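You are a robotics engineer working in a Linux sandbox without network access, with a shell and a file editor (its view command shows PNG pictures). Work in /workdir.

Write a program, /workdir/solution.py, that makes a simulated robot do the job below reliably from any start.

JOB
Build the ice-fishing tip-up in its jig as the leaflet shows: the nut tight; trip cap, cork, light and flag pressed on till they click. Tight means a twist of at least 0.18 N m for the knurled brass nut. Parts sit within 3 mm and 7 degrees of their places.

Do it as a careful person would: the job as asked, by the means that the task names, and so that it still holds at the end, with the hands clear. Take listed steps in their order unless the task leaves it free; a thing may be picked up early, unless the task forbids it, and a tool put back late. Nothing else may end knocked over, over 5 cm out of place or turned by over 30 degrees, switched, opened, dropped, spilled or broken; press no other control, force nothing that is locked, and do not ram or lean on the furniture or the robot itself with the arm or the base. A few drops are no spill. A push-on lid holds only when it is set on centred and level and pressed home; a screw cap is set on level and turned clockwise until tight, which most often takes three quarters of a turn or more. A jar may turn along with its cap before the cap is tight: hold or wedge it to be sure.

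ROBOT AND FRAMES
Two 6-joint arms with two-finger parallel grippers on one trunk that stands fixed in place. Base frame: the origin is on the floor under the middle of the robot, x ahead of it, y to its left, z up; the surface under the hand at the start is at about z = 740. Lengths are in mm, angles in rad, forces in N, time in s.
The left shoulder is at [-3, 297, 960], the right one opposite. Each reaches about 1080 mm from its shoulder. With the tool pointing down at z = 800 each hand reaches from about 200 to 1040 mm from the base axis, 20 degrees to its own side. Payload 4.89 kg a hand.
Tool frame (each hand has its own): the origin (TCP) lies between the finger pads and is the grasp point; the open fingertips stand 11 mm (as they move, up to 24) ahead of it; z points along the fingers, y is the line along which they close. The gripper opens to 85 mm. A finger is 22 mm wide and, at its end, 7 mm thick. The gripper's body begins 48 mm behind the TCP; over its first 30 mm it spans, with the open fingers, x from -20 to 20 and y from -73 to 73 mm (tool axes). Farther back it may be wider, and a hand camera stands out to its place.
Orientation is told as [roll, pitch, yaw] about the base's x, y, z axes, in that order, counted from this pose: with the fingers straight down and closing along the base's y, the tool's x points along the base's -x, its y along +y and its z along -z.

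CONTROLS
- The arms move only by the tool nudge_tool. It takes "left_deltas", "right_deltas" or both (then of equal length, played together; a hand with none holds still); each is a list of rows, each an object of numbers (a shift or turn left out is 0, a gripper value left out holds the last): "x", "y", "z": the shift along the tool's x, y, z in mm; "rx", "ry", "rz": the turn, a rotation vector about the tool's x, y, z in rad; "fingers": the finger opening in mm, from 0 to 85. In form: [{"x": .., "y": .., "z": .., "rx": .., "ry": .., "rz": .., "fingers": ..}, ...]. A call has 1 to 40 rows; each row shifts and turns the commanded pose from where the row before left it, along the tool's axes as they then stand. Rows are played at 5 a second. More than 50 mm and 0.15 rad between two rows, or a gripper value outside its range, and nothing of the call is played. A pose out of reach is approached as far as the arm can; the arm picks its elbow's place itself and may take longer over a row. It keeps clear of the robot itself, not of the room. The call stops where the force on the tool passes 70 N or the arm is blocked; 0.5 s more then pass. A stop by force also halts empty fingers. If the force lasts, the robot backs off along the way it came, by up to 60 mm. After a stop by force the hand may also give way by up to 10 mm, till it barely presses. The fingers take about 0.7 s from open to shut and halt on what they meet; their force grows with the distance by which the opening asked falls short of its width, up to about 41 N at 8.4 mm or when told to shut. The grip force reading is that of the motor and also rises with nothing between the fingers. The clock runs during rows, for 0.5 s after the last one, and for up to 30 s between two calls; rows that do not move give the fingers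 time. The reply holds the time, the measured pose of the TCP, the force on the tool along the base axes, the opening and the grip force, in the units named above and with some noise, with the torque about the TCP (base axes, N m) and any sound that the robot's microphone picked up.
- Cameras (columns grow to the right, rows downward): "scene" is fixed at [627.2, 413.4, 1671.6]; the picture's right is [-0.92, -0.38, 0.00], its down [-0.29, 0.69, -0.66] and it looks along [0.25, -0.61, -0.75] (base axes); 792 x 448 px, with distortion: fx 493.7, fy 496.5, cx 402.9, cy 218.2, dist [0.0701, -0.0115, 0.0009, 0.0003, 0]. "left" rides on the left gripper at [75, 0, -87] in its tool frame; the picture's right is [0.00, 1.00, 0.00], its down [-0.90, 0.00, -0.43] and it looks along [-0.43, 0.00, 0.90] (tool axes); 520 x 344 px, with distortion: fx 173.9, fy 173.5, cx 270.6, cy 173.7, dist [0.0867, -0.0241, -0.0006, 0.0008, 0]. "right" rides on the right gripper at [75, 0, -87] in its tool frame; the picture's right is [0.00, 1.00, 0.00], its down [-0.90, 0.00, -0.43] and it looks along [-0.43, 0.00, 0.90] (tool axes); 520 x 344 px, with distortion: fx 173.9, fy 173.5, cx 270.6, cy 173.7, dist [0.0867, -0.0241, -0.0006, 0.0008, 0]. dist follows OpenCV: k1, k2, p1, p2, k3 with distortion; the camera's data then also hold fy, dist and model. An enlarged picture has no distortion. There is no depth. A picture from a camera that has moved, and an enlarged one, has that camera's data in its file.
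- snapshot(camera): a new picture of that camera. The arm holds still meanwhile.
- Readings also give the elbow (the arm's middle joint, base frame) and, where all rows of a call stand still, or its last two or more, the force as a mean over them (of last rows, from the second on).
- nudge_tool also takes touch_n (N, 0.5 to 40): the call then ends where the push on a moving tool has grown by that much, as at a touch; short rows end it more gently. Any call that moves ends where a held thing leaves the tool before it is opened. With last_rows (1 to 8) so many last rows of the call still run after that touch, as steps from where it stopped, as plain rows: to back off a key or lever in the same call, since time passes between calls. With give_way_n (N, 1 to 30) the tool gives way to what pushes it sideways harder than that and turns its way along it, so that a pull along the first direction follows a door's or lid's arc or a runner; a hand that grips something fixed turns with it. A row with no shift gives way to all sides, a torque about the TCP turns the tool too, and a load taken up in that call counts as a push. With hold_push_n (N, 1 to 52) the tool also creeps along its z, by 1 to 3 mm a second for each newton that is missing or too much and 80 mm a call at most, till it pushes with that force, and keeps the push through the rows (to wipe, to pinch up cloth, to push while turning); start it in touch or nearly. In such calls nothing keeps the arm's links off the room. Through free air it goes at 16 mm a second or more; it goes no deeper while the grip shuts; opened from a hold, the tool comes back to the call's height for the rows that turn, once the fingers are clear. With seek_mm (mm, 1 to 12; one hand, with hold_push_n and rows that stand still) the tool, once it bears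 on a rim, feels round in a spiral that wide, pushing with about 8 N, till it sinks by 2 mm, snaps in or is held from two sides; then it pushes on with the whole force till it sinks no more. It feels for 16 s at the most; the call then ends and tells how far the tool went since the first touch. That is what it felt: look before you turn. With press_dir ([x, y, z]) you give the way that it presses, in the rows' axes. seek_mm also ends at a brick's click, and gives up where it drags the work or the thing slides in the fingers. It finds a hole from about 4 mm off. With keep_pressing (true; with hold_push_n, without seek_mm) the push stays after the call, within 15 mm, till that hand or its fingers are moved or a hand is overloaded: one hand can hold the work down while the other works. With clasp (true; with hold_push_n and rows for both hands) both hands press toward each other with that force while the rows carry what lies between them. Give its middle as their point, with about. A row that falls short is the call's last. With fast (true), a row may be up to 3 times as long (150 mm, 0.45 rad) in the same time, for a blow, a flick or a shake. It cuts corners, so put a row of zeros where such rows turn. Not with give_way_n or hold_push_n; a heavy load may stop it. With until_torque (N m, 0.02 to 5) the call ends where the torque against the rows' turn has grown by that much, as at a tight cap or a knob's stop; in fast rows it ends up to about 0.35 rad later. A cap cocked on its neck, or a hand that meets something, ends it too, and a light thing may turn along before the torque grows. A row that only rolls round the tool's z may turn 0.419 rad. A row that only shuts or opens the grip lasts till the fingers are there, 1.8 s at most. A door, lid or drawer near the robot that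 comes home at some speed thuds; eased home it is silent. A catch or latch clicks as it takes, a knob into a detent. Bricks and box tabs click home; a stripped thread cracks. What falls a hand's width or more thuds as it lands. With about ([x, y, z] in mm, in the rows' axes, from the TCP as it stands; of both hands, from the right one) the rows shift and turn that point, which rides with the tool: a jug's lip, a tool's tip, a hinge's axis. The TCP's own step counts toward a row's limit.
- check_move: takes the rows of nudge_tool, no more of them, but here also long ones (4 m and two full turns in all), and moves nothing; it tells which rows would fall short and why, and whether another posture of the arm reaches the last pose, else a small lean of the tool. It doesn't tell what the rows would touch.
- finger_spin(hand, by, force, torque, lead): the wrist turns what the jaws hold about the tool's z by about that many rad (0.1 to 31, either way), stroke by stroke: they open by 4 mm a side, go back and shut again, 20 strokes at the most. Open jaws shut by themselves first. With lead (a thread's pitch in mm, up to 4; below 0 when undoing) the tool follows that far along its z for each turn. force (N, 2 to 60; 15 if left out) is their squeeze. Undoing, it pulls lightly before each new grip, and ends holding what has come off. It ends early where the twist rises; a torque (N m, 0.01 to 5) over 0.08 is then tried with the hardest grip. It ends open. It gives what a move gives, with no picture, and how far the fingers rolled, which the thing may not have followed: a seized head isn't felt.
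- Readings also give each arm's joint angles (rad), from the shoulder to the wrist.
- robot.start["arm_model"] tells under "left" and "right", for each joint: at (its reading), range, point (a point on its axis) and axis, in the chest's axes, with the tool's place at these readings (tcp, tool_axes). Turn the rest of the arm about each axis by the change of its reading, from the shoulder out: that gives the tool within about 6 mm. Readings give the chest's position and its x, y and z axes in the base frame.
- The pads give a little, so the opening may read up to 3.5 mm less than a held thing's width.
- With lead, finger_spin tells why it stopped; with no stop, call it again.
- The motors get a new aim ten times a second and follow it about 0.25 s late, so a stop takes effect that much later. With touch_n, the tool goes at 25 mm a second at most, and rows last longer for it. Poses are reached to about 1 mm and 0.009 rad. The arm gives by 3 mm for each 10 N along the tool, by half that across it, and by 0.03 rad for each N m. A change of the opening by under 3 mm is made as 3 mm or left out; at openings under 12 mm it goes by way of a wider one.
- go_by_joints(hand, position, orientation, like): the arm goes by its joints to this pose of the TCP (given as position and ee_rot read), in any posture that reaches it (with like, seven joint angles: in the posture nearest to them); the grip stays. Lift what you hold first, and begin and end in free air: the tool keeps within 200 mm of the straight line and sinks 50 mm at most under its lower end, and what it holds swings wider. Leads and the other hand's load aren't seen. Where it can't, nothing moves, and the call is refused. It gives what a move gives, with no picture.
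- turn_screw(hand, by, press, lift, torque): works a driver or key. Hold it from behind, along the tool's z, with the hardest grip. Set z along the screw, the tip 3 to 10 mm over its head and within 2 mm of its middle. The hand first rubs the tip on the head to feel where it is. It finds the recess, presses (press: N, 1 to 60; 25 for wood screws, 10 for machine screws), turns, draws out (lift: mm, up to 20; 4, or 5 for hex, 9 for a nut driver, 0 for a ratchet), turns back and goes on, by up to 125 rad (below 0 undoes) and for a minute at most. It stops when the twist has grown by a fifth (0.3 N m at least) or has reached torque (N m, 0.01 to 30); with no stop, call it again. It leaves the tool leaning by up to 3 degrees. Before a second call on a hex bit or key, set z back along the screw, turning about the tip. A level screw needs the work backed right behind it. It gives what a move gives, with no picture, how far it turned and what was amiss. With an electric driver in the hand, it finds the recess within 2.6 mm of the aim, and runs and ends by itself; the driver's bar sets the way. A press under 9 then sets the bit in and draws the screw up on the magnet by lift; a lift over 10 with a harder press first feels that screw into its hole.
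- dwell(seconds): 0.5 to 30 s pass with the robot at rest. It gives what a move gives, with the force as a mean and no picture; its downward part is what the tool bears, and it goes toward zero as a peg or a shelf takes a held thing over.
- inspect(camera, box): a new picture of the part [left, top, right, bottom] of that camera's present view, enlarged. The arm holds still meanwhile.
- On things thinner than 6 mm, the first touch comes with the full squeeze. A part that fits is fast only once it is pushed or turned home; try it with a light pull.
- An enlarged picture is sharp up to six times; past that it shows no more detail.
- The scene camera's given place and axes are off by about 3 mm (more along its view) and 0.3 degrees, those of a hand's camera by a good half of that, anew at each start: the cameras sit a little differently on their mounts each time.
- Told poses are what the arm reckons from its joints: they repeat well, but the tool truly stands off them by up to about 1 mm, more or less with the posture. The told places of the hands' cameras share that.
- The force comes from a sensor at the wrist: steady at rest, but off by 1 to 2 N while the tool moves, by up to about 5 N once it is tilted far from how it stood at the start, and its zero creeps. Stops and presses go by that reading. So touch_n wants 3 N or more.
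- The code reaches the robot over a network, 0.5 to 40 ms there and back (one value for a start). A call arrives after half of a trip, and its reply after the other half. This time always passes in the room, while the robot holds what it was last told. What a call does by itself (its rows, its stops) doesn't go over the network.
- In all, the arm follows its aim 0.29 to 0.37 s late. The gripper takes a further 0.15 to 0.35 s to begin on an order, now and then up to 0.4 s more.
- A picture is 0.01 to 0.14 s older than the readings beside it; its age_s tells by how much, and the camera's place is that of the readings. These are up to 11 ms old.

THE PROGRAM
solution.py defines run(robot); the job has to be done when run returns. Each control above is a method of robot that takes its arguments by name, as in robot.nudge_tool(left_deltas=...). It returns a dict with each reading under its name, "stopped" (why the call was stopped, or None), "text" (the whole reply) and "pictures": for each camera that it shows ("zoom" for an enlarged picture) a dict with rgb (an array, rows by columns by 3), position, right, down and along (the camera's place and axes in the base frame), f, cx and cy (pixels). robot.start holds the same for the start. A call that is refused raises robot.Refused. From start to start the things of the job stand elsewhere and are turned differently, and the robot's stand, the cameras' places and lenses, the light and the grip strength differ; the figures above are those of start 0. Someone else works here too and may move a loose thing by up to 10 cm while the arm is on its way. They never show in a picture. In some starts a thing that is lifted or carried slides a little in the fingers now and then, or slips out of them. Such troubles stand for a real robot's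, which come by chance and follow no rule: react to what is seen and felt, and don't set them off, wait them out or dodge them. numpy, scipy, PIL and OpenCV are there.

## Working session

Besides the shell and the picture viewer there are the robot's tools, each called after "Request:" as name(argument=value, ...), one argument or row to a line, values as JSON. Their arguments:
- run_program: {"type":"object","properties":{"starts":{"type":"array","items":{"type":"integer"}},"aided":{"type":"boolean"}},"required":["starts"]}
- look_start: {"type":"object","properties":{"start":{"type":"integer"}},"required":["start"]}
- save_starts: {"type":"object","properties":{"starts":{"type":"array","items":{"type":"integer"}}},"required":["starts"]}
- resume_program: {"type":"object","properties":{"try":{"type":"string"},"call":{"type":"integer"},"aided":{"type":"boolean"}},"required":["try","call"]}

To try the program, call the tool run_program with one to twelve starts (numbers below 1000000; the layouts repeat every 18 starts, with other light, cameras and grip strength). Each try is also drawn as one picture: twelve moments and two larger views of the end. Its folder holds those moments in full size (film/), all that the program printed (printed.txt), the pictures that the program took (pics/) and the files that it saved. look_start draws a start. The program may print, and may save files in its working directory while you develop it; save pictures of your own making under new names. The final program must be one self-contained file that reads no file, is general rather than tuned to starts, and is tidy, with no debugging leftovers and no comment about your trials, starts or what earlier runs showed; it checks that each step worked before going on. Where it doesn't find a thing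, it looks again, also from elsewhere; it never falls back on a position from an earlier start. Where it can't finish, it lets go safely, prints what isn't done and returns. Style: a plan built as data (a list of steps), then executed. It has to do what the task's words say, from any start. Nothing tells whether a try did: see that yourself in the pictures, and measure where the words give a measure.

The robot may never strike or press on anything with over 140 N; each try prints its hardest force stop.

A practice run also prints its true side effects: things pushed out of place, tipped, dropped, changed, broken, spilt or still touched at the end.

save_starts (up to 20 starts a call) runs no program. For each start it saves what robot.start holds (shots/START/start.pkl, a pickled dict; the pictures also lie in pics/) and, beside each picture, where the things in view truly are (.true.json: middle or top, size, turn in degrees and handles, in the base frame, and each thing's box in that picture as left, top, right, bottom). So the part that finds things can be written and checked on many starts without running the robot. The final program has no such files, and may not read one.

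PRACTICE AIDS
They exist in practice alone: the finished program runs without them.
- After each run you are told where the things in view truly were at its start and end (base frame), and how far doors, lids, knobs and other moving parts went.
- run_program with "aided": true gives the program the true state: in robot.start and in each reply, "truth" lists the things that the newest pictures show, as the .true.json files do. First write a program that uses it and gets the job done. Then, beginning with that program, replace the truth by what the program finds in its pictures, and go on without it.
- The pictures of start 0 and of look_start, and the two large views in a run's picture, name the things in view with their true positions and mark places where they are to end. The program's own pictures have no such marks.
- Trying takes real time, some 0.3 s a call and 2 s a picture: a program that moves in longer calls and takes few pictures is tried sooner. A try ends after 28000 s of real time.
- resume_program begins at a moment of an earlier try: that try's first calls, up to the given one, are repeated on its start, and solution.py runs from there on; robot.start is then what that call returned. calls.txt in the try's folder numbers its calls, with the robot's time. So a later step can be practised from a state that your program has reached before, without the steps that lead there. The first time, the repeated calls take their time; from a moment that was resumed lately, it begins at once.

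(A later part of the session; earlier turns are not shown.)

```bash
cd /workdir && ls src tools exp runs | head -100 && wc -l src/*.py
```

```text
exp:
M.pkl
base.py
collect.py
collect2.py
debug.py
inject.py
mats.pkl
old_build.py.txt
probe_arm.py
ref.pkl
run1.py
seats.pkl
slides.pkl
solution_015.py
src_018

runs:
002_start0
003_start16
004_start0
005_start7
007_start18
008_start36
008_start37
008_start38
008_start39
008_start40
008_start41
008_start42
008_start43
008_start44
009_start45
009_start46
009_start47
009_start48
009_start49
009_start50
009_start51
009_start52
009_start53
010_start36
010_start37
010_start38
010_start39
010_start42
010_start43
010_start46
010_start47
010_start48
010_start50
011_start0
012_start0
013_start0
014_start0
014_start1
014_start12
014_start7
015_start0
015_start10
015_start14
015_start2
015_start3
015_start4
015_start6
015_start7
016_start7
017_start7
018_start0
018_start11
018_start13
018_start14
018_start15
018_start16
018_start17
018_start5
018_start8
018_start9
019_start13
019_start2
020_start13
020_start2

src:
10_geometry.py
20_parts.py
25_plan.py
30_sight.py
40_arm.py
50_bench.py
60_grasp.py
70_scout.py
80_hand.py
90_build.py

tools:
build.sh
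colours.py
dims.py
dims2.py
   275 src/10_geometry.py
   152 src/20_parts.py
    35 src/25_plan.py
   322 src/30_sight.py
   204 src/40_arm.py
   165 src/50_bench.py
   253 src/60_grasp.py
   247 src/70_scout.py
   181 src/80_hand.py
   315 src/90_build.py
  2149 total
```

```bash
cd /workdir && cat src/90_build.py
```

```text
# ---------------------------------------------------------------------------
# Building: bring each part to its seat, finish it and check it.
# ---------------------------------------------------------------------------

ATTEMPTS = 10
NUT_TORQUE, THREAD_PITCH = 0.3, 1.25
PRESSES = (14.0, 22.0, 32.0)
SEATED, SQUARE = 3.5, 4.5


def is_askew(error):
    return np.hypot(*error[:2, 3]) > 4 or np.linalg.norm(turn_of(error)) > math.radians(6)


def seat_fit(views, step, goal):
    """Score and pose of a part that sits on or over its seat, however high and however turned."""
    shape, turns = step.part.shape, step.part.period and step.part is not SHAFT
    give = np.array([1, 1, 3, 1, 1, 2 if turns else 0.01])

    def fit(height, yaw):
        pose = fit_edges(views, shape, shift(z=height) @ goal @ turn(Z, yaw), give, 3.5)
        level = edge_support(views, shape, pose, [Z])
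        return (level + edge_support(views, shape, pose)) / 2 + 0.12 * (height == 0) + 0.04 * (yaw == 0), height, level, pose

    heights = range(0, min(step.entry, 40), 5)
    fits = [fit(height, 0) for height in heights]
    if turns:
        _, height, level, _ = max(fits, key=lambda result: result[0])
        widest = step.part.period / 2 if step.finish == "press" else 24
        yaws = spaced(-widest, widest, math.degrees(6 / shape.half[0]))
        fits += [fit(*place) for place in itertools.product([height] if level > BORNE_OUT else heights, yaws)]
    _, _, level, pose = max(fits, key=lambda result: result[0])
    return (level + 0.6 * colour_support(views, shape, pose)) * (level > SEEN), pose


class Builder(Handler):
    """Offered is the transfer that last brought a part to its seat, with its goal in the seat's frame."""
    offered = None
    fastened = False

    def persist(self, work, step):
        """Repeat some work on a step till it tells that it is done."""
        for attempt in range(ATTEMPTS):
            try:
                if work(step):
                    return
            except Trouble as trouble:
                print(f"Setback: {trouble}.")
                self.free_hand()
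                if attempt == 3 or isinstance(trouble, Bump):
                    self.look_again([later.part for later in PLAN[PLAN.index(step) + 1:]])
        raise Trouble(f"the {step.part.name} can't be put in place")

    def clear(self, step):
        """Before building, move a part that lies on the jig, or would be roofed or shut in by the growing tip-up."""
        part, later = step.part, foreseen(self.bench, step)
        if (pose := self.bench.poses.get(part)) is None:
            self.locate(part)
            return False
        site = [JIG] + PARTS[:PARTS.index(part)]
        apart = min(gap((part.shape, pose), (thing.shape, fallen(thing, later.poses[thing])), 120) for thing in site)
        if apart < 120 and (apart < 10 or not (building(later, step).search(pose, EASY) or staging(later, step, later))):
            self.stage(step, self.locate(part))
        return True

    def stage(self, step, views):
        """Move a part to where it is easy to take, if there is a way."""
        if transfer := staging(self.bench, step, foreseen(self.bench, step)):
            self.take(step.part, transfer, views, fitted=False)
            self.set_down(transfer.goal, transfer.leave)
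        return bool(transfer)

    def neighbours(self, step):
        """The later steps whose parts lie close to this part or to its seat, nearest first."""
        poses, shape = self.bench.poses, step.part.shape
        gaps = {later: min(gap((later.part.shape, poses[later.part]), (shape, pose), 70)
                           for pose in (poses[step.part], step.goal(self.bench)))
                for later in PLAN[PLAN.index(step) + 1:] if later.part in poses}
        return sorted((later for later in gaps if gaps[later] < 70), key=gaps.get)

    def fetch(self, step):
        """Take the part with a hold that builds it in; where there is none, first move it or a neighbour."""
        part = step.part
        for moves in range(4):
            views = self.locate(part)
            self.bench = replace(self.bench, ghosts=())
            planner, pose = building(self.bench, step), self.bench.poses[part]
            transfer = planner.search(pose, EASY + 2 * moves)
            if not transfer and moves < 3 and self.stage(step, views):
                continue
            if transfer := transfer or planner.search(pose):
                self.take(part, transfer, views)
                return transfer
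            if not any(self.stage(later, self.locate(later.part)) for later in self.neighbours(step)):
                break
        raise Trouble(f"there is no way to take the {part.name}")

    def build(self, step):
        """One round of work on a step: bring the part, or check it and mend what is amiss."""
        finish, mend = {"lay": (self.lay, self.lay_anew), "screw": (self.screw, self.screw_anew),
                        "press": (self.press, self.press_on_top)}[step.finish]
        pose = self.offered and self.find_on_seat(step)
        seat, clicked = step.goal(self.bench), self.offered and step.finish == "press" and self.has_clicked()
        error = None if pose is None else inverse(seat) @ pose
        if clicked and pose is None:
            self.bench = replace(self.bench, ghosts=()).but({step.part: seat})
        elif pose is None or is_askew(error) and step.finish != "lay" and not self.fastened:
            self.find_hole(step)
            transfer = self.fetch(step)
            self.enter(step, transfer)
            finish(transfer)
            return False
        else:
            transfer, pose = replace(self.offered, goal=seat @ self.offered.goal), pose @ self.offered.goal
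            seated = error[2, 3] < SEATED and (self.fastened or step.finish == "lay" and not is_askew(error))
            if not (seated or clicked):
                mend(step, transfer, pose)
                return False
            if step.finish == "press" and abs(heading(error[:3, 0])) > SQUARE:
                self.twist(step, transfer, pose)
                return False
        self.offered = None
        return True

    def find_hole(self, step):
        """Tightening and pressing shift the flag stick, so its holes are looked at anew."""
        if step.base is ORANGE_STICK:
            views = self.close_looks(step.base, carry(step.goal(self.bench), [Z * 14]), border=40)
            pose = fit_edges(views, step.base.shape, self.bench.poses[step.base], np.array([1, 1, 0.3, 0.2, 0.2, 1.5]), 4)
            if edge_support(views, step.base.shape, pose) < SEEN:
                raise Trouble(f"the hole for the {step.part.name} isn't seen")
            self.note(step.base, pose)

    def enter(self, step, transfer):
        """Set the part on the shaft or into its hole: by sight, then also by touch and feel."""
        arm, goal = self.arm, transfer.goal
        inside = step.entry - min(9, step.entry / 2)
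        self.bring(goal, step.entry + ENTRY_GAP)
        self.offered = replace(transfer, goal=inverse(step.goal(self.bench)) @ goal)
        self.fastened, arm.heard = False, ""
        wiggle = partial(self.wiggle, goal, 47 if step.part is SHAFT else 3)
        for remedy in (None, None, partial(self.feel, 4), wiggle, partial(self.feel, 7)):
            if self.follow_slide() > 4:
                self.bring(goal, step.entry + ENTRY_GAP)
                self.follow_slide()
            arm.settle(shift(z=step.entry + 5) @ goal @ inverse(self.hold.held), point=self.hold.held[:3, 3])
            self.lower(goal, max(inside - 3, transfer.slide))
            rise = step.entry - 1 - self.height(goal)
            if remedy and self.height(goal) > inside:
                remedy()
                self.lower(goal, min(self.height(goal) - 1, max(inside - 3, transfer.slide)))
            if self.height(goal) <= inside:
                return
            arm.line(shift(z=step.entry + ENTRY_GAP - self.height(goal)) @ arm.aim, 8)
            self.follow_touch(rise)
        raise Trouble(f"the {step.part.name} doesn't go in")

    def push(self, poses, force, **options):
        """Go through poses while pushing straight down."""
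        arm = self.arm
        arm.play(poses, hold_push_n=force, press_dir=[float(v) for v in -arm.aim[2, :3]], **options)
        self.check_grip()

    def feel(self, width):
        self.push([self.arm.aim] * 2, 8, seek_mm=width)

    def wiggle(self, goal, degrees):
        """Turn the part to and fro under a light push, till its sides meet their guides."""
        start, centre = self.arm.aim, goal[:3, 3]
        angles = degrees * np.sin(np.linspace(0, 2 * math.pi, 40))
        poses = [about(centre, turn(Z, angle)) @ start for angle in angles]
        free = itertools.takewhile(lambda pose: self.bench.room(pose, self.arm.opening) > 0, poses[1:])
        self.push(poses[:1] + list(free), TOUCH, until_torque=0.4)

    def lay(self, transfer):
        """Lower the part till it rests, or as far as the fingers have room."""
        goal = transfer.goal
        for degrees in (0, 1.2, 3):
            if degrees and self.height(goal) > transfer.slide + 3:
                self.wiggle(goal, degrees)
            if self.height(goal) > transfer.slide + 3:
                self.lower(goal, transfer.slide or -3, TOUCH + 3, 3)
        self.let_go(goal, transfer.leave)

    def hover_over(self, transfer, pose):
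        """Go to where the hand left the part, and give the transfer that takes it from there."""
        transfer = replace(transfer, come=transfer.leave, opening=transfer.grip.width + LETTING_GO)
        self.set_fingers(transfer.opening)
        self.travel(transfer.tool_at(pose, HOVER))
        return transfer

    def lay_anew(self, step, transfer, pose):
        """Take hold of a part that has stuck on its way down, lift it a little, and set it straight."""
        transfer = self.hover_over(transfer, pose)
        self.note(step.part, pose)
        self.grasp(step.part, transfer)
        self.arm.line(shift(z=3) @ self.arm.aim)
        self.arm.line(shift(z=self.height(transfer.goal)) @ transfer.goal @ inverse(self.hold.held), touch_n=2 * TOUCH)
        self.lay(transfer)

    def screw(self, transfer):
        """Lower the nut onto the thread, let go of it and tighten it."""
        self.lower(transfer.goal, 0, 4)
        height = self.height(transfer.goal)
        self.arm.fingers(transfer.grip.width + 8)
        self.note(self.hold.part, transfer.goal)
        self.hold = None
        self.tighten(transfer, height)

    def screw_anew(self, step, transfer, pose):
        """Go on turning the nut; one that went tight too high up is first turned back."""
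        height = (pose - transfer.goal)[2, 3]
        self.hover_over(transfer, shift(z=height) @ transfer.goal)
        self.arm.line(transfer.tool_at(shift(z=height) @ transfer.goal), 6, touch_n=TOUCH)
        if self.fastened:
            self.arm.call("finger_spin", hand=HAND, by=-4, force=40, torque=2 * NUT_TORQUE, lead=-THREAD_PITCH)
        self.tighten(transfer, height)

    def tighten(self, transfer, height):
        """With the hand centred on the shaft, turn the nut till the twist has risen."""
        arm = self.arm
        for _ in range(5):
            arm.settle(transfer.tool_at(shift(z=max(height, 0.5)) @ transfer.goal))
            arm.call("finger_spin", hand=HAND, by=20, force=20, torque=NUT_TORQUE, lead=THREAD_PITCH)
            self.fastened = "rose to the torque" in arm.reading["text"]
            if self.fastened:
                break
            height -= 18 * THREAD_PITCH / (2 * math.pi)
        arm.line(shift(z=HOVER) @ arm.aim, 12, touch_n=2 * TOUCH)

    def has_clicked(self):
        return "snap" in self.arm.heard or "click" in self.arm.heard

    def press(self, transfer):
        """Press the part down ever harder till it clicks, unless it slides in the fingers."""
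        goal = transfer.goal
        for force in PRESSES:
            if not self.has_clicked() and self.height(goal) > -4:
                self.lower(goal, self.height(goal) - 8 - force, force)
        self.fastened = self.has_clicked()
        self.let_go(goal, transfer.leave)

    def press_on_top(self, step, transfer, pose):
        """Press on the part's top with the shut fingertips, harder than any of the catches needs."""
        arm, others = self.arm, self.bench.but({step.part: None})
        top = carry(pose, Z * step.part.shape.hull[:, 2].max())
        azimuth = heading(top - others.kinematics.base)
        tools = [facing(top, azimuth, tilt, roll, fingertip(0), 0) for tilt in (0, 10, 20, 30) for roll in (0, 90, -90)]
        self.set_fingers(0)
        if not any(others.room(tool, 0) > 3 and self.go(shift(z=15) @ tool) for tool in tools):
            raise Trouble(f"the top of the {step.part.name} is out of reach")
        above = arm.aim
        arm.line(shift(z=-20) @ above, 2, touch_n=TOUCH)
        self.fastened = bool(arm.line(shift(z=-39) @ arm.aim, 1, touch_n=40)) or self.has_clicked()
        arm.line(above, 12)

    def twist(self, step, transfer, pose):
        """Turn a part that has clicked home back by the angle by which it stands askew."""
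        transfer = self.hover_over(transfer, pose)
        self.note(step.part, pose)
        self.grasp(step.part, transfer)
        back = about(pose[:3, 3], turn(Z, heading((transfer.goal @ inverse(pose))[:3, 0])))
        self.arm.line(back @ self.arm.aim, 1, until_torque=0.5)
        self.let_go(back @ pose, transfer.leave)

    def find_on_seat(self, step):
        """The part's pose on or over its seat, or None. The same pictures serve to place the shaft anew."""
        part, goal, shaft = step.part, step.goal(self.bench), self.bench.poses.get(SHAFT)
        points = carry(goal, part.shape.cloud)
        views = self.close_looks(part, np.vstack([points, carry(goal, [Z * (step.entry + 2)])]))
        score, pose = seat_fit(views, step, goal)
        if score < step.proof + 0.15 * (pose[2, 3] > goal[2, 3] + SEATED):
            if part in self.bench.poses:
                self.note(part, fallen(part, self.bench.poses[part]))
            self.bench = replace(self.bench, ghosts=tuple((part.shape, shift(z=height) @ goal) for height in (0, 15)))
            return None
        high = pose[2, 3] - goal[2, 3]
        self.bench = replace(self.bench, ghosts=()).but({part: shift(z=-high * (high < SEATED)) @ pose})
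        if step.base is SHAFT:
            give = np.array([0.3, 0.3, 0.1, 0.3, 0.3, 0.01])
            self.note(SHAFT, fit_edges(self.without(views, SHAFT), SHAFT.shape, shaft, give, 2))
        return pose

    def withdraw(self):
        """Leave the hand empty, open and well clear of the work."""
        self.free_hand()
        if not any(self.go(pose) for pose in self.retreats()):
            self.arm.line(shift(z=HOVER) @ self.arm.aim, 12, touch_n=TOUCH)
        self.set_fingers(OPEN)


def park(robot):
    """Take the idle arm out of the way."""
    arm = Arm(robot, OTHER_HAND)
    arm.line(shift(*arm.pose[:2, 3], 1150) @ FINGERS_DOWN)
    arm.line(shift(330, 520, 1150) @ FINGERS_DOWN)


def run(robot):
    builder, todo = Builder(robot), list(PLAN)
    try:
        park(robot)
        builder.survey()
        for step in PLAN[1:]:
            builder.persist(builder.clear, step)
        for step in PLAN:
            builder.persist(builder.build, step)
            todo.remove(step)
    except (Trouble, robot.Refused) as trouble:
        print(f"Giving up: {trouble}.")
    try:
        builder.withdraw()
    except (Trouble, robot.Refused) as trouble:
        print(f"The hand isn't clear: {trouble}.")
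    print(f"Not done: {', '.join(step.part.name for step in todo)}." if todo else "The tip-up is built.")
```

```bash
cd /workdir && cat src/70_scout.py src/80_hand.py
```

```text
# ---------------------------------------------------------------------------
# Scouting: move the camera about and keep the bench up to date.
# ---------------------------------------------------------------------------

OPEN = 85.0
CLEAR_BOX, WIDE_BOX = (130, 0, 410, 185), (90, 0, 450, 215)
SURVEY = [(a, 650, 1080, 0) for a in (-20, 3, 26, 49)] + [(a, 830, 1080, 8) for a in (48, 34, 20, 6, -8, -22)]
SURVEY_AFAR = [(a, 780, 1200, 38) for a in (-8, 18, 44)]
SURVEY_AGAIN = [(a, 790, 1050, 25) for a in (-26, -13, 0, 13, 27, 41, 55)] + [(a, 700, 1060, -8) for a in (56, 38, 15, -8, -30)]
SEARCH_ORDER = (HOLDER, ORANGE_STICK, PALE_STICK, SPOOL, FLAG, SHAFT, LIGHT, RED_WASHER, STEEL_WASHER, RACK, CAP, TUBE, NUT, CORK)
FARTHEST = 1090.0
CERTAIN, SURE, LIKELY, BORNE_OUT = 1.02, 0.8, 0.62, 0.5
PARTS = [step.part for step in PLAN]


def quality(views, shape, pose):
    return 0.6 * colour_support(views, shape, pose) + edge_support(views, shape, pose)


def settled(views, thing, pose, within):
    """The pose of a thing that lies about, fitted to the pictures."""
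    loose = (2.5, 0.5, 0.5) if thing.grips else (0.3, 0.1, 0.1)
    fitted = fit_edges(views, thing.shape, pose, np.array([within, within, *loose, 5]), within)
    floor = min(TABLE - 0.5, underside(thing, pose))
    return shift(z=max(0, floor - underside(thing, fitted))) @ fitted


def borne_out(views, thing, pose):
    """Edge support overall, and the least across any of the thing's level axes."""
    level = [axis for axis in pose[:3, :3].T if abs(axis[2]) < 0.8]
    return edge_support(views, thing.shape, pose), edge_support(views, thing.shape, pose, level)


def best_match(views, thing, rests, area, count=4):
    """Quality and pose of the best match in an area."""
    matches = [(0.0, None)]
    for rest in rests:
        for pose in colour_matches(views, thing, rest, area, count):
            for guess in [pose] + [pose @ turn(Z, 180)] * (thing is STAND):
                fitted = settled(views, thing, guess, 1.2 * thing.shape.step)
                matches.append((quality(views, thing.shape, fitted), fitted))
    return max(matches, key=lambda match: match[0])


class Scout:
    load = None

    def __init__(self, robot):
        self.arm = Arm(robot, HAND)
        kinematics = Kinematics(robot.start["arm_model"][HAND], np.array(robot.start["chest position"]))
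        self.bench = Bench(kinematics, floor=TABLE + 280)

    def note(self, thing, pose):
        self.bench = self.bench.but({thing: pose})

    def go(self, goal):
        """Travel to a pose, if there is a way; if stopped, go back the same way."""
        arm, start = self.arm, self.arm.aim
        poses = self.bench.route(start, arm.read("joint angles")[JOINTS], goal, arm.opening, self.load)
        if poses and arm.play(poses):
            passed = [start] + poses[:np.argmin([np.linalg.norm((pose - arm.pose)[:3] * (99, 99, 99, 1)) for pose in poses])]
            arm.play(straight(arm.aim, passed[-1], 20) + passed[-2::-1])
            self.bench = replace(self.bench, failures=self.bench.failures + (goal,))
            raise Bump("the arm was stopped on its way")
        return bool(poses)

    def travel(self, goal):
        if not self.go(goal):
            raise Trouble("there is no free way for the arm")

    def retreats(self):
        return [self.bench.station(azimuth, 550, 1120) for azimuth in (0, 25, -25)]

    def set_fingers(self, opening):
        """Change the opening, after backing away to where there is room for that."""
        arm = self.arm
        if abs(arm.opening - opening) < 3:
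            return
        inward = unit((self.bench.kinematics.base - arm.aim[:3, 3]) * (1, 1, 0))
        ways = itertools.product((30, 60, 100, 150), (Z, -arm.aim[:3, 2], unit(Z + inward)))
        for pose in [arm.aim] + [shift(*way * distance) @ arm.aim for distance, way in ways] + self.retreats():
            if all(self.bench.room(pose, width, 6) >= 6 for width in np.linspace(arm.opening, opening, 4)):
                if pose is arm.aim or self.go(pose):
                    return arm.fingers(opening)
        raise Trouble("there is no room to move the fingers")

    def without(self, views, thing):
        """The views, with all other things marked as covers."""
        for view in views:
            view.covers = self.bench.but({thing: None}).covers
        return views

    def sweep(self, stations, box=CLEAR_BOX):
        return [self.arm.zoom(box) for station in stations if self.go(self.bench.station(*station))]

    def survey(self):
        """Find the furniture, tune the camera's mount on the jig, and find the parts."""
        views, afar = self.sweep(SURVEY), self.sweep(SURVEY_AFAR, WIDE_BOX)
        mat = mat_outline(views + afar, self.bench.kinematics.base, 1300)
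        if mat is None:
            raise Trouble("the work mat isn't found")
        self.bench = replace(self.bench, mat=mat)
        for enough in (LIKELY, LIKELY, CERTAIN):
            score, pose = best_match(self.without(views + afar, None), STAND, STAND.rests, self.bench.area(250, 1400), 8)
            if score < enough:
                break
            self.bench = replace(self.bench, stands=self.bench.stands + (pose,))
        if not self.spot(JIG, views) and not self.spot(JIG, views + self.sweep(SURVEY_AGAIN), LIKELY):
            raise Trouble("the jig isn't found")
        self.bench = replace(self.bench, floor=TABLE + 170)
        views += self.calibrate()
        for view in views + afar:
            view.camera = view.tool @ self.arm.mount
        self.bench = replace(self.bench, stands=tuple(settled(self.without(views + afar, None), STAND, pose, 6)
                                                      for pose in self.bench.stands))
        missing = [thing for thing in SEARCH_ORDER if not self.spot(thing, views)]
        if missing:
            views += self.sweep(SURVEY_AGAIN)
            for thing in missing:
                self.spot(thing, views, LIKELY)
        self.bench = replace(self.bench, floor=TABLE)

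    def spot(self, thing, views, enough=SURE):
        """Search the pictures for a thing; the likelier rests are tried first."""
        area = self.bench.area(5, FARTHEST)
        best = 0.0, None
        for rests in (thing.rests[:2 if thing is FLAG else 1], thing.rests[1:]):
            if best[0] < SURE + 0.1:
                best = max(best, best_match(self.without(views, thing), thing, rests, area), key=lambda match: match[0])
        if best[0] >= enough:
            self.note(thing, best[1])
        return best[0] >= enough

    def calibrate(self):
        """Look at the jig with the wrist turned several ways, and fit both the jig and the mount."""
        jig, views = self.bench.poses[JIG], []
        outward = jig[:3, 3] - self.bench.kinematics.base
        if jig[:3, 0] @ outward < 0:
            jig = jig @ turn(Z, 180)
        for roll, tilt, distance in ((0, 25, 230), (100, 8, 200), (0, 0, 135), (-100, 8, 200), (-150, 8, 240)):
            if self.go(facing(carry(jig, Z * 60), heading(outward), tilt, roll, distance)):
                views += [self.arm.look(carry(jig, JIG.shape.hull), 10), self.arm.look(carry(jig, [Z * 20]), 40)]
        if len(views) < 6:
            raise Trouble("the jig is out of reach")
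        jig, self.arm.mount = fit_mount(self.without(views, JIG), JIG.shape, jig, self.arm.mount)
        self.note(JIG, jig)
        return views[::2]

    def viewpoints(self, thing, points):
        """Tool poses from which some points are well seen, each from another side than those before."""
        bench, middle = self.bench, (points.min(axis=0) + points.max(axis=0)) / 2
        covers = [(shape, inverse(pose)) for shape, pose in bench.but({thing: None}).covers]
        azimuth, near = heading(middle - bench.kinematics.base), 80 + 0.5 * np.linalg.norm(points - middle, axis=1).max()
        points, options = points[::1 + len(points) // 40], []
        for (side, tilt), roll, more in itertools.product(
                [(0, 0), (0, 20), (0, 42), (-65, 30), (65, 30), (-35, 45), (35, 45), (180, 20)], (0, -80, 80, 155), (0, 70, 150)):
            tool = facing(middle, azimuth + side, tilt, roll - side, near + more, 25)
            if (cost := strain(bench.kinematics, tool)) < math.inf:
                eye = carry(tool, self.arm.mount[:3, 3])
                hidden = np.logical_or.reduce([shape.hides(carry(back, points), carry(back, eye)) for shape, back in covers])
                options.append([0.6 * cost + more / 70 + 6 * hidden.mean(), unit(eye - middle), tool])
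        while options:
            here = self.arm.aim
            options.sort(key=lambda option: -option[0] - 0.15 * np.linalg.norm(turn_of(inverse(here) @ option[2])))
            _, direction, tool = options.pop()
            if not bench.failed_at(tool) and all(bench.room(tool, opening, 15) >= 15 for opening in (OPEN, 30)):
                yield tool
                for option in options:
                    option[0] += 0.12 * max(0, 35 - angle_between(direction, option[1]))

    def close_looks(self, thing, points, count=2, border=14.0):
        self.set_fingers(OPEN)
        reached = (tool for tool in itertools.islice(self.viewpoints(thing, points), 8) if self.go(tool))
        return self.without([self.arm.look(points, border) for _ in itertools.islice(reached, count)], thing)

    def refined(self, views, thing, pose, within):
        """A loose thing's fitted pose. The shaft's foot is hidden in the holder, but stands square with it."""
        pose = settled(views, thing, pose, within)
        if thing is SHAFT and pose[2, 2] > 0.9:
            holder = self.bench.poses.get(HOLDER, self.bench.poses[JIG])
            pose = pose @ turn(Z, (heading(holder[:3, 0]) - heading(pose[:3, 0]) + 45) % 90 - 45)
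        return pose

    def confirm(self, thing, guesses):
        """Close pictures of a thing, if they bear out one of some poses at the same place; it is then noted there.

        A thing that fits none of them well may be propped up on something, or hang over an edge.
        """
        self.note(thing, guesses[0])
        views = self.close_looks(thing, carry(guesses[0], thing.shape.cloud))
        poses = [self.refined(views, thing, guess, 5) for guess in guesses]
        fits = [(borne_out(views, thing, pose), pose) for pose in poses]
        if max(sum(support) for support, _ in fits) < 1.25 and len(views) > 1:
            poses = [fit_edges(views, thing.shape, pose, np.full(6, 8.0), within) for pose in poses for within in (6, 12)]
            fits += [(np.array(borne_out(views, thing, pose)) - 0.12, pose) for pose in poses]
        (overall, least), pose = max(fits, key=lambda fit: sum(fit[0]))
        found = overall >= BORNE_OUT and least >= (0.45 if len(guesses) == 1 else 0.3)
        self.note(thing, pose if found else None)
        return views if found else None

    def levels(self, thing):
        """Where a thing may lie: outlines and heights of the table and of the flat tops on it."""
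        levels = [(self.bench.area(5, FARTHEST), 0.0)]
        for shelf in (JIG, HOLDER, PALE_STICK, ORANGE_STICK):
            if (pose := self.bench.poses.get(shelf)) is not None and thing.shape.radius < 45:
                deck = shelf.shape.solids[0]
                top = carry(pose @ deck.pose, deck.hull())[:, 2].max()
                levels.append((outline_of(carry(pose, shelf.shape.hull)), top - TABLE))
        return levels

    def search(self, thing, views, levels):
        """Search the pictures for a thing in any rest, and look closely at the likely places."""
        matches = [best_match(self.without(views, thing), thing, [replace(rest, lift=rest.lift + height)], area)
                   for area, height in levels for rest in thing.rests if not (height and rest.lift)]
        poses = [pose for score, pose in sorted(matches, key=lambda match: -match[0]) if score > LIKELY - 0.1]
        while poses:
            middle = carry(poses[0], thing.shape.middle)
            near = [np.linalg.norm(carry(pose, thing.shape.middle) - middle) < 30 for pose in poses]
            guesses = list(itertools.compress(poses, near))
            if close := self.confirm(thing, guesses + [about(middle, turn(Z, 180)) @ pose for pose in guesses]):
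                return close
            poses = [pose for pose, is_near in zip(poses, near) if not is_near]
        return None

    def locate(self, thing):
        """Close pictures of a loose thing. If it isn't where it was, search round there and then everywhere."""
        views, levels = [], self.levels(thing)
        if (last := self.bench.poses.get(thing)) is not None:
            if close := self.confirm(thing, [last]):
                return close
            around = carry(last, thing.shape.middle) * (1, 1, 0) + Round.circle(130 + thing.shape.radius / 2, TABLE, 40)[0]
            views = self.close_looks(thing, around, 3, 0)
            if close := self.search(thing, views, levels[:1]) or self.search(thing, views, levels[1:]):
                return close
        for stations in (SURVEY, SURVEY_AGAIN):
            views += self.sweep(stations)
            if close := self.search(thing, views, levels):
                return close
        raise Trouble(f"the {thing.name} isn't found")

    def look_again(self, things):
        """Search the bench for those of the things that no longer lie where they did."""
        views = self.sweep(SURVEY)
        for thing in things:
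            pose = self.bench.poses.get(thing)
            if pose is None or quality(self.without(views, thing), thing.shape, pose) < LIKELY:
                self.spot(thing, views)
# ---------------------------------------------------------------------------
# Handling: take a part, keep track of it in the fingers, and put it down.
# ---------------------------------------------------------------------------

TOUCH = 5.0
SEEN = 0.35
GRIPPED = np.array([0.4, 0.5, 0.4, 0.4, 0.7, 0.5])
SLIDING = np.array([3, 0.3, 3, 0.3, 3, 0.3])


@dataclass
class Hold:
    """A part in the fingers: where it came from, its pose in the hand, and how pictures misread that pose."""
    part: Thing
    transfer: Transfer
    origin: np.ndarray
    held: np.ndarray
    misread: np.ndarray = field(default_factory=lambda: np.eye(4))


def centred(held, grip):
    """The pose in the hand after the fingers have pushed the part to their middle and squared it."""
    frame = held @ grip.frame
    squared = about(frame[:3, 3], swing(frame[:3, 1], Y * np.sign(frame[1, 1])))
    return shift(y=-frame[1, 3]) @ squared @ held


def fallen(part, pose):
    """The pose brought straight down to the table."""
    return shift(z=TABLE - underside(part, pose)) @ pose


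class Handler(Scout):
    hold = None

    @property
    def load(self):
        return self.hold and (self.hold.part.shape, self.hold.held)

    def is_holding(self):
        return self.arm.opening > self.hold.transfer.grip.width - 5

    def take(self, part, transfer, views, fitted=True):
        """Grasp and lift a loose part that the views show; fitted asks for its exact pose in the hand."""
        arm, pose = self.arm, self.bench.poses[part]
        self.set_fingers(transfer.opening)
        self.bench = replace(self.bench, failures=self.bench.failures + (transfer.tool_at(pose),))
        self.travel(transfer.tool_at(pose, HOVER))
        last = self.without([arm.look(carry(pose, part.shape.hull))], part)
        pose = self.refined(views + last, part, pose, 2.5)
        if edge_support(last, part.shape, settled(last, part, pose, 2.5)) < SEEN:
            raise Trouble(f"the {part.name} has moved")
        self.note(part, pose)
        self.grasp(part, transfer)
        if fitted:
            self.learn_hold()
        lifted = shift(z=3) @ arm.aim
        arm.play([lifted] + straight(lifted, transfer.tool_at(pose, HOVER), 10))
        self.check_grip()

    def grasp(self, part, transfer):
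        """From the hovering pose, close the fingers on a part."""
        arm, pose = self.arm, self.bench.poses[part]
        tool, above = transfer.tool_at(pose), transfer.tool_at(pose, HOVER)
        if not arm.play([above] + straight(above, tool, 6), touch_n=TOUCH + 2):
            arm.settle(tool)
        if np.linalg.norm((arm.pose - tool)[:3, 3]) < 3:
            arm.fingers(0)
            self.hold = Hold(part, transfer, pose, centred(inverse(arm.pose) @ pose, transfer.grip))
            if self.is_holding() and arm.opening < transfer.grip.width + (2 if transfer.grip.skew is None else 10):
                return self.note(part, None)
            self.hold = None
            arm.fingers(transfer.opening)
        arm.line(above, 12)
        raise Trouble(f"the {part.name} wasn't grasped")

    def hand_view(self):
        near = carry(self.hold.held, self.hold.part.shape.cloud)
        near = near[np.linalg.norm(near, axis=1) < 130]
        return self.without([self.arm.look(carry(self.arm.pose, near))], self.hold.part)

    def learn_hold(self):
        """Refine the pose in the hand, and note how a free fit reads it, if the part is well seen there."""
        hold, views = self.hold, self.hand_view()
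        shape, tool = hold.part.shape, views[0].tool
        pose = fit_edges(views, shape, tool @ hold.held, GRIPPED, 2.5, tool[:3, :3])
        read = fit_edges(views, shape, pose, SLIDING, 4, tool[:3, :3])
        if edge_support(views, shape, read) > BORNE_OUT and np.linalg.norm(carry(read - pose, shape.middle)) < 4.5:
            hold.held, hold.misread = inverse(tool) @ pose, inverse(pose) @ read

    def follow_slide(self):
        """Look whether the part has slid or swung in the fingers, and take account of it.

        A change that hardly shows in the picture is as likely a trick of the light, and is passed over.
        """
        hold, views = self.hold, self.hand_view()
        shape, tool = hold.part.shape, views[0].tool
        before = hold.held @ hold.misread

        def fit(slide):
            pose = fit_edges(views, shape, tool @ slide @ before, SLIDING, 4, tool[:3, :3])
            return (edge_support(views, shape, pose) + edge_support(views, shape, pose, [tool[:3, 0], tool[:3, 2]])) / 2, pose

        support, pose = fit(np.eye(4))
        slides = [shift(x, 0, z) for x, z in ((-5, 0), (5, 0), (0, 5), (0, -5), (-5, 5), (5, 5))]
        if support < 0.7:
            slides += [about(Z * 15, turn(Y, angle)) for angle in range(-45, 46, 5)]
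        other, other_pose = max(map(fit, slides), key=lambda result: result[0])
        if other > support + 0.15:
            support, pose = other, other_pose
        if support < SEEN + 0.05:
            raise Trouble(f"the {hold.part.name} has turned in the fingers")
        moved = seen_shift(views[0], shape, tool @ before, pose)
        if moved > 0.9:
            hold.held = inverse(tool) @ pose @ inverse(hold.misread)
        return moved

    def follow_touch(self, rise):
        """A touch shows the part to be that much higher than was thought; the error lies along the line of sight."""
        hold = self.hold
        sight = unit((hold.held[:3, 3] - self.arm.mount[:3, 3]) * (1, 0, 1))
        slope = sight @ self.arm.pose[2, :3]
        hold.held = shift(*sight * np.clip(rise * slope / (slope ** 2 + 0.08), -5, 5)) @ hold.held

    def check_grip(self):
        if not self.is_holding():
            raise Trouble(f"the {self.hold.part.name} has slipped out")

    def bring(self, goal, height):
        """Carry the part to a height over a pose."""
        self.travel(shift(z=height) @ goal @ inverse(self.hold.held))
        self.check_grip()

    def height(self, goal):
        """How far the held part is above a pose."""
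        return (self.arm.pose @ self.hold.held)[2, 3] - goal[2, 3]

    def lower(self, goal, to, force=TOUCH, step=1.0):
        """Go down till the part is at that height over a pose, or touches."""
        self.check_grip()
        self.arm.line(shift(z=to - self.height(goal)) @ self.arm.aim, step, touch_n=force)
        self.check_grip()

    def let_go(self, pose, leave):
        arm, hold = self.arm, self.hold
        arm.fingers(max(hold.transfer.grip.width, arm.opening) + LETTING_GO)
        self.hold = None
        self.note(hold.part, pose)
        arm.line(shift(*leave * HOVER) @ arm.aim, 12, touch_n=2 * TOUCH)

    def set_down(self, goal, leave, anyhow=False):
        """Put the part down by touch."""
        self.bring(goal, 20 + ENTRY_GAP)
        self.lower(goal, 10, step=4)
        if self.height(goal) < 13:
            self.lower(goal, -6, 3.5)
        if self.height(goal) > 9 and not anyhow:
            self.arm.line(shift(z=20) @ self.arm.aim)
            raise Trouble(f"something lies where the {self.hold.part.name} was to be put")
        self.let_go(goal, leave)

    def free_hand(self):
        """After trouble: put back what is still held, or note about where it fell."""
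        arm, hold = self.arm, self.hold
        if hold is None:
            return
        arm.call("dwell", seconds=1.5)
        if arm.opening > 2:
            hold.transfer = replace(hold.transfer, grip=replace(hold.transfer.grip, width=arm.opening))
        goal = hold.transfer.grip.squared(hold.origin)
        if self.bench.room(shift(z=4) @ goal @ inverse(hold.held), arm.opening) <= 0:
            goal = hold.transfer.tool_at(hold.origin) @ hold.held
            goal = shift(z=max(0, TABLE - underside(hold.part, goal))) @ goal
        try:
            self.check_grip()
            self.set_down(goal, hold.transfer.come, anyhow=True)
        except Trouble:
            pose = fallen(hold.part, arm.pose @ hold.held)
            if self.is_holding():
                arm.line(pose @ inverse(hold.held), 4, touch_n=TOUCH)
            self.let_go(pose, Z)
```

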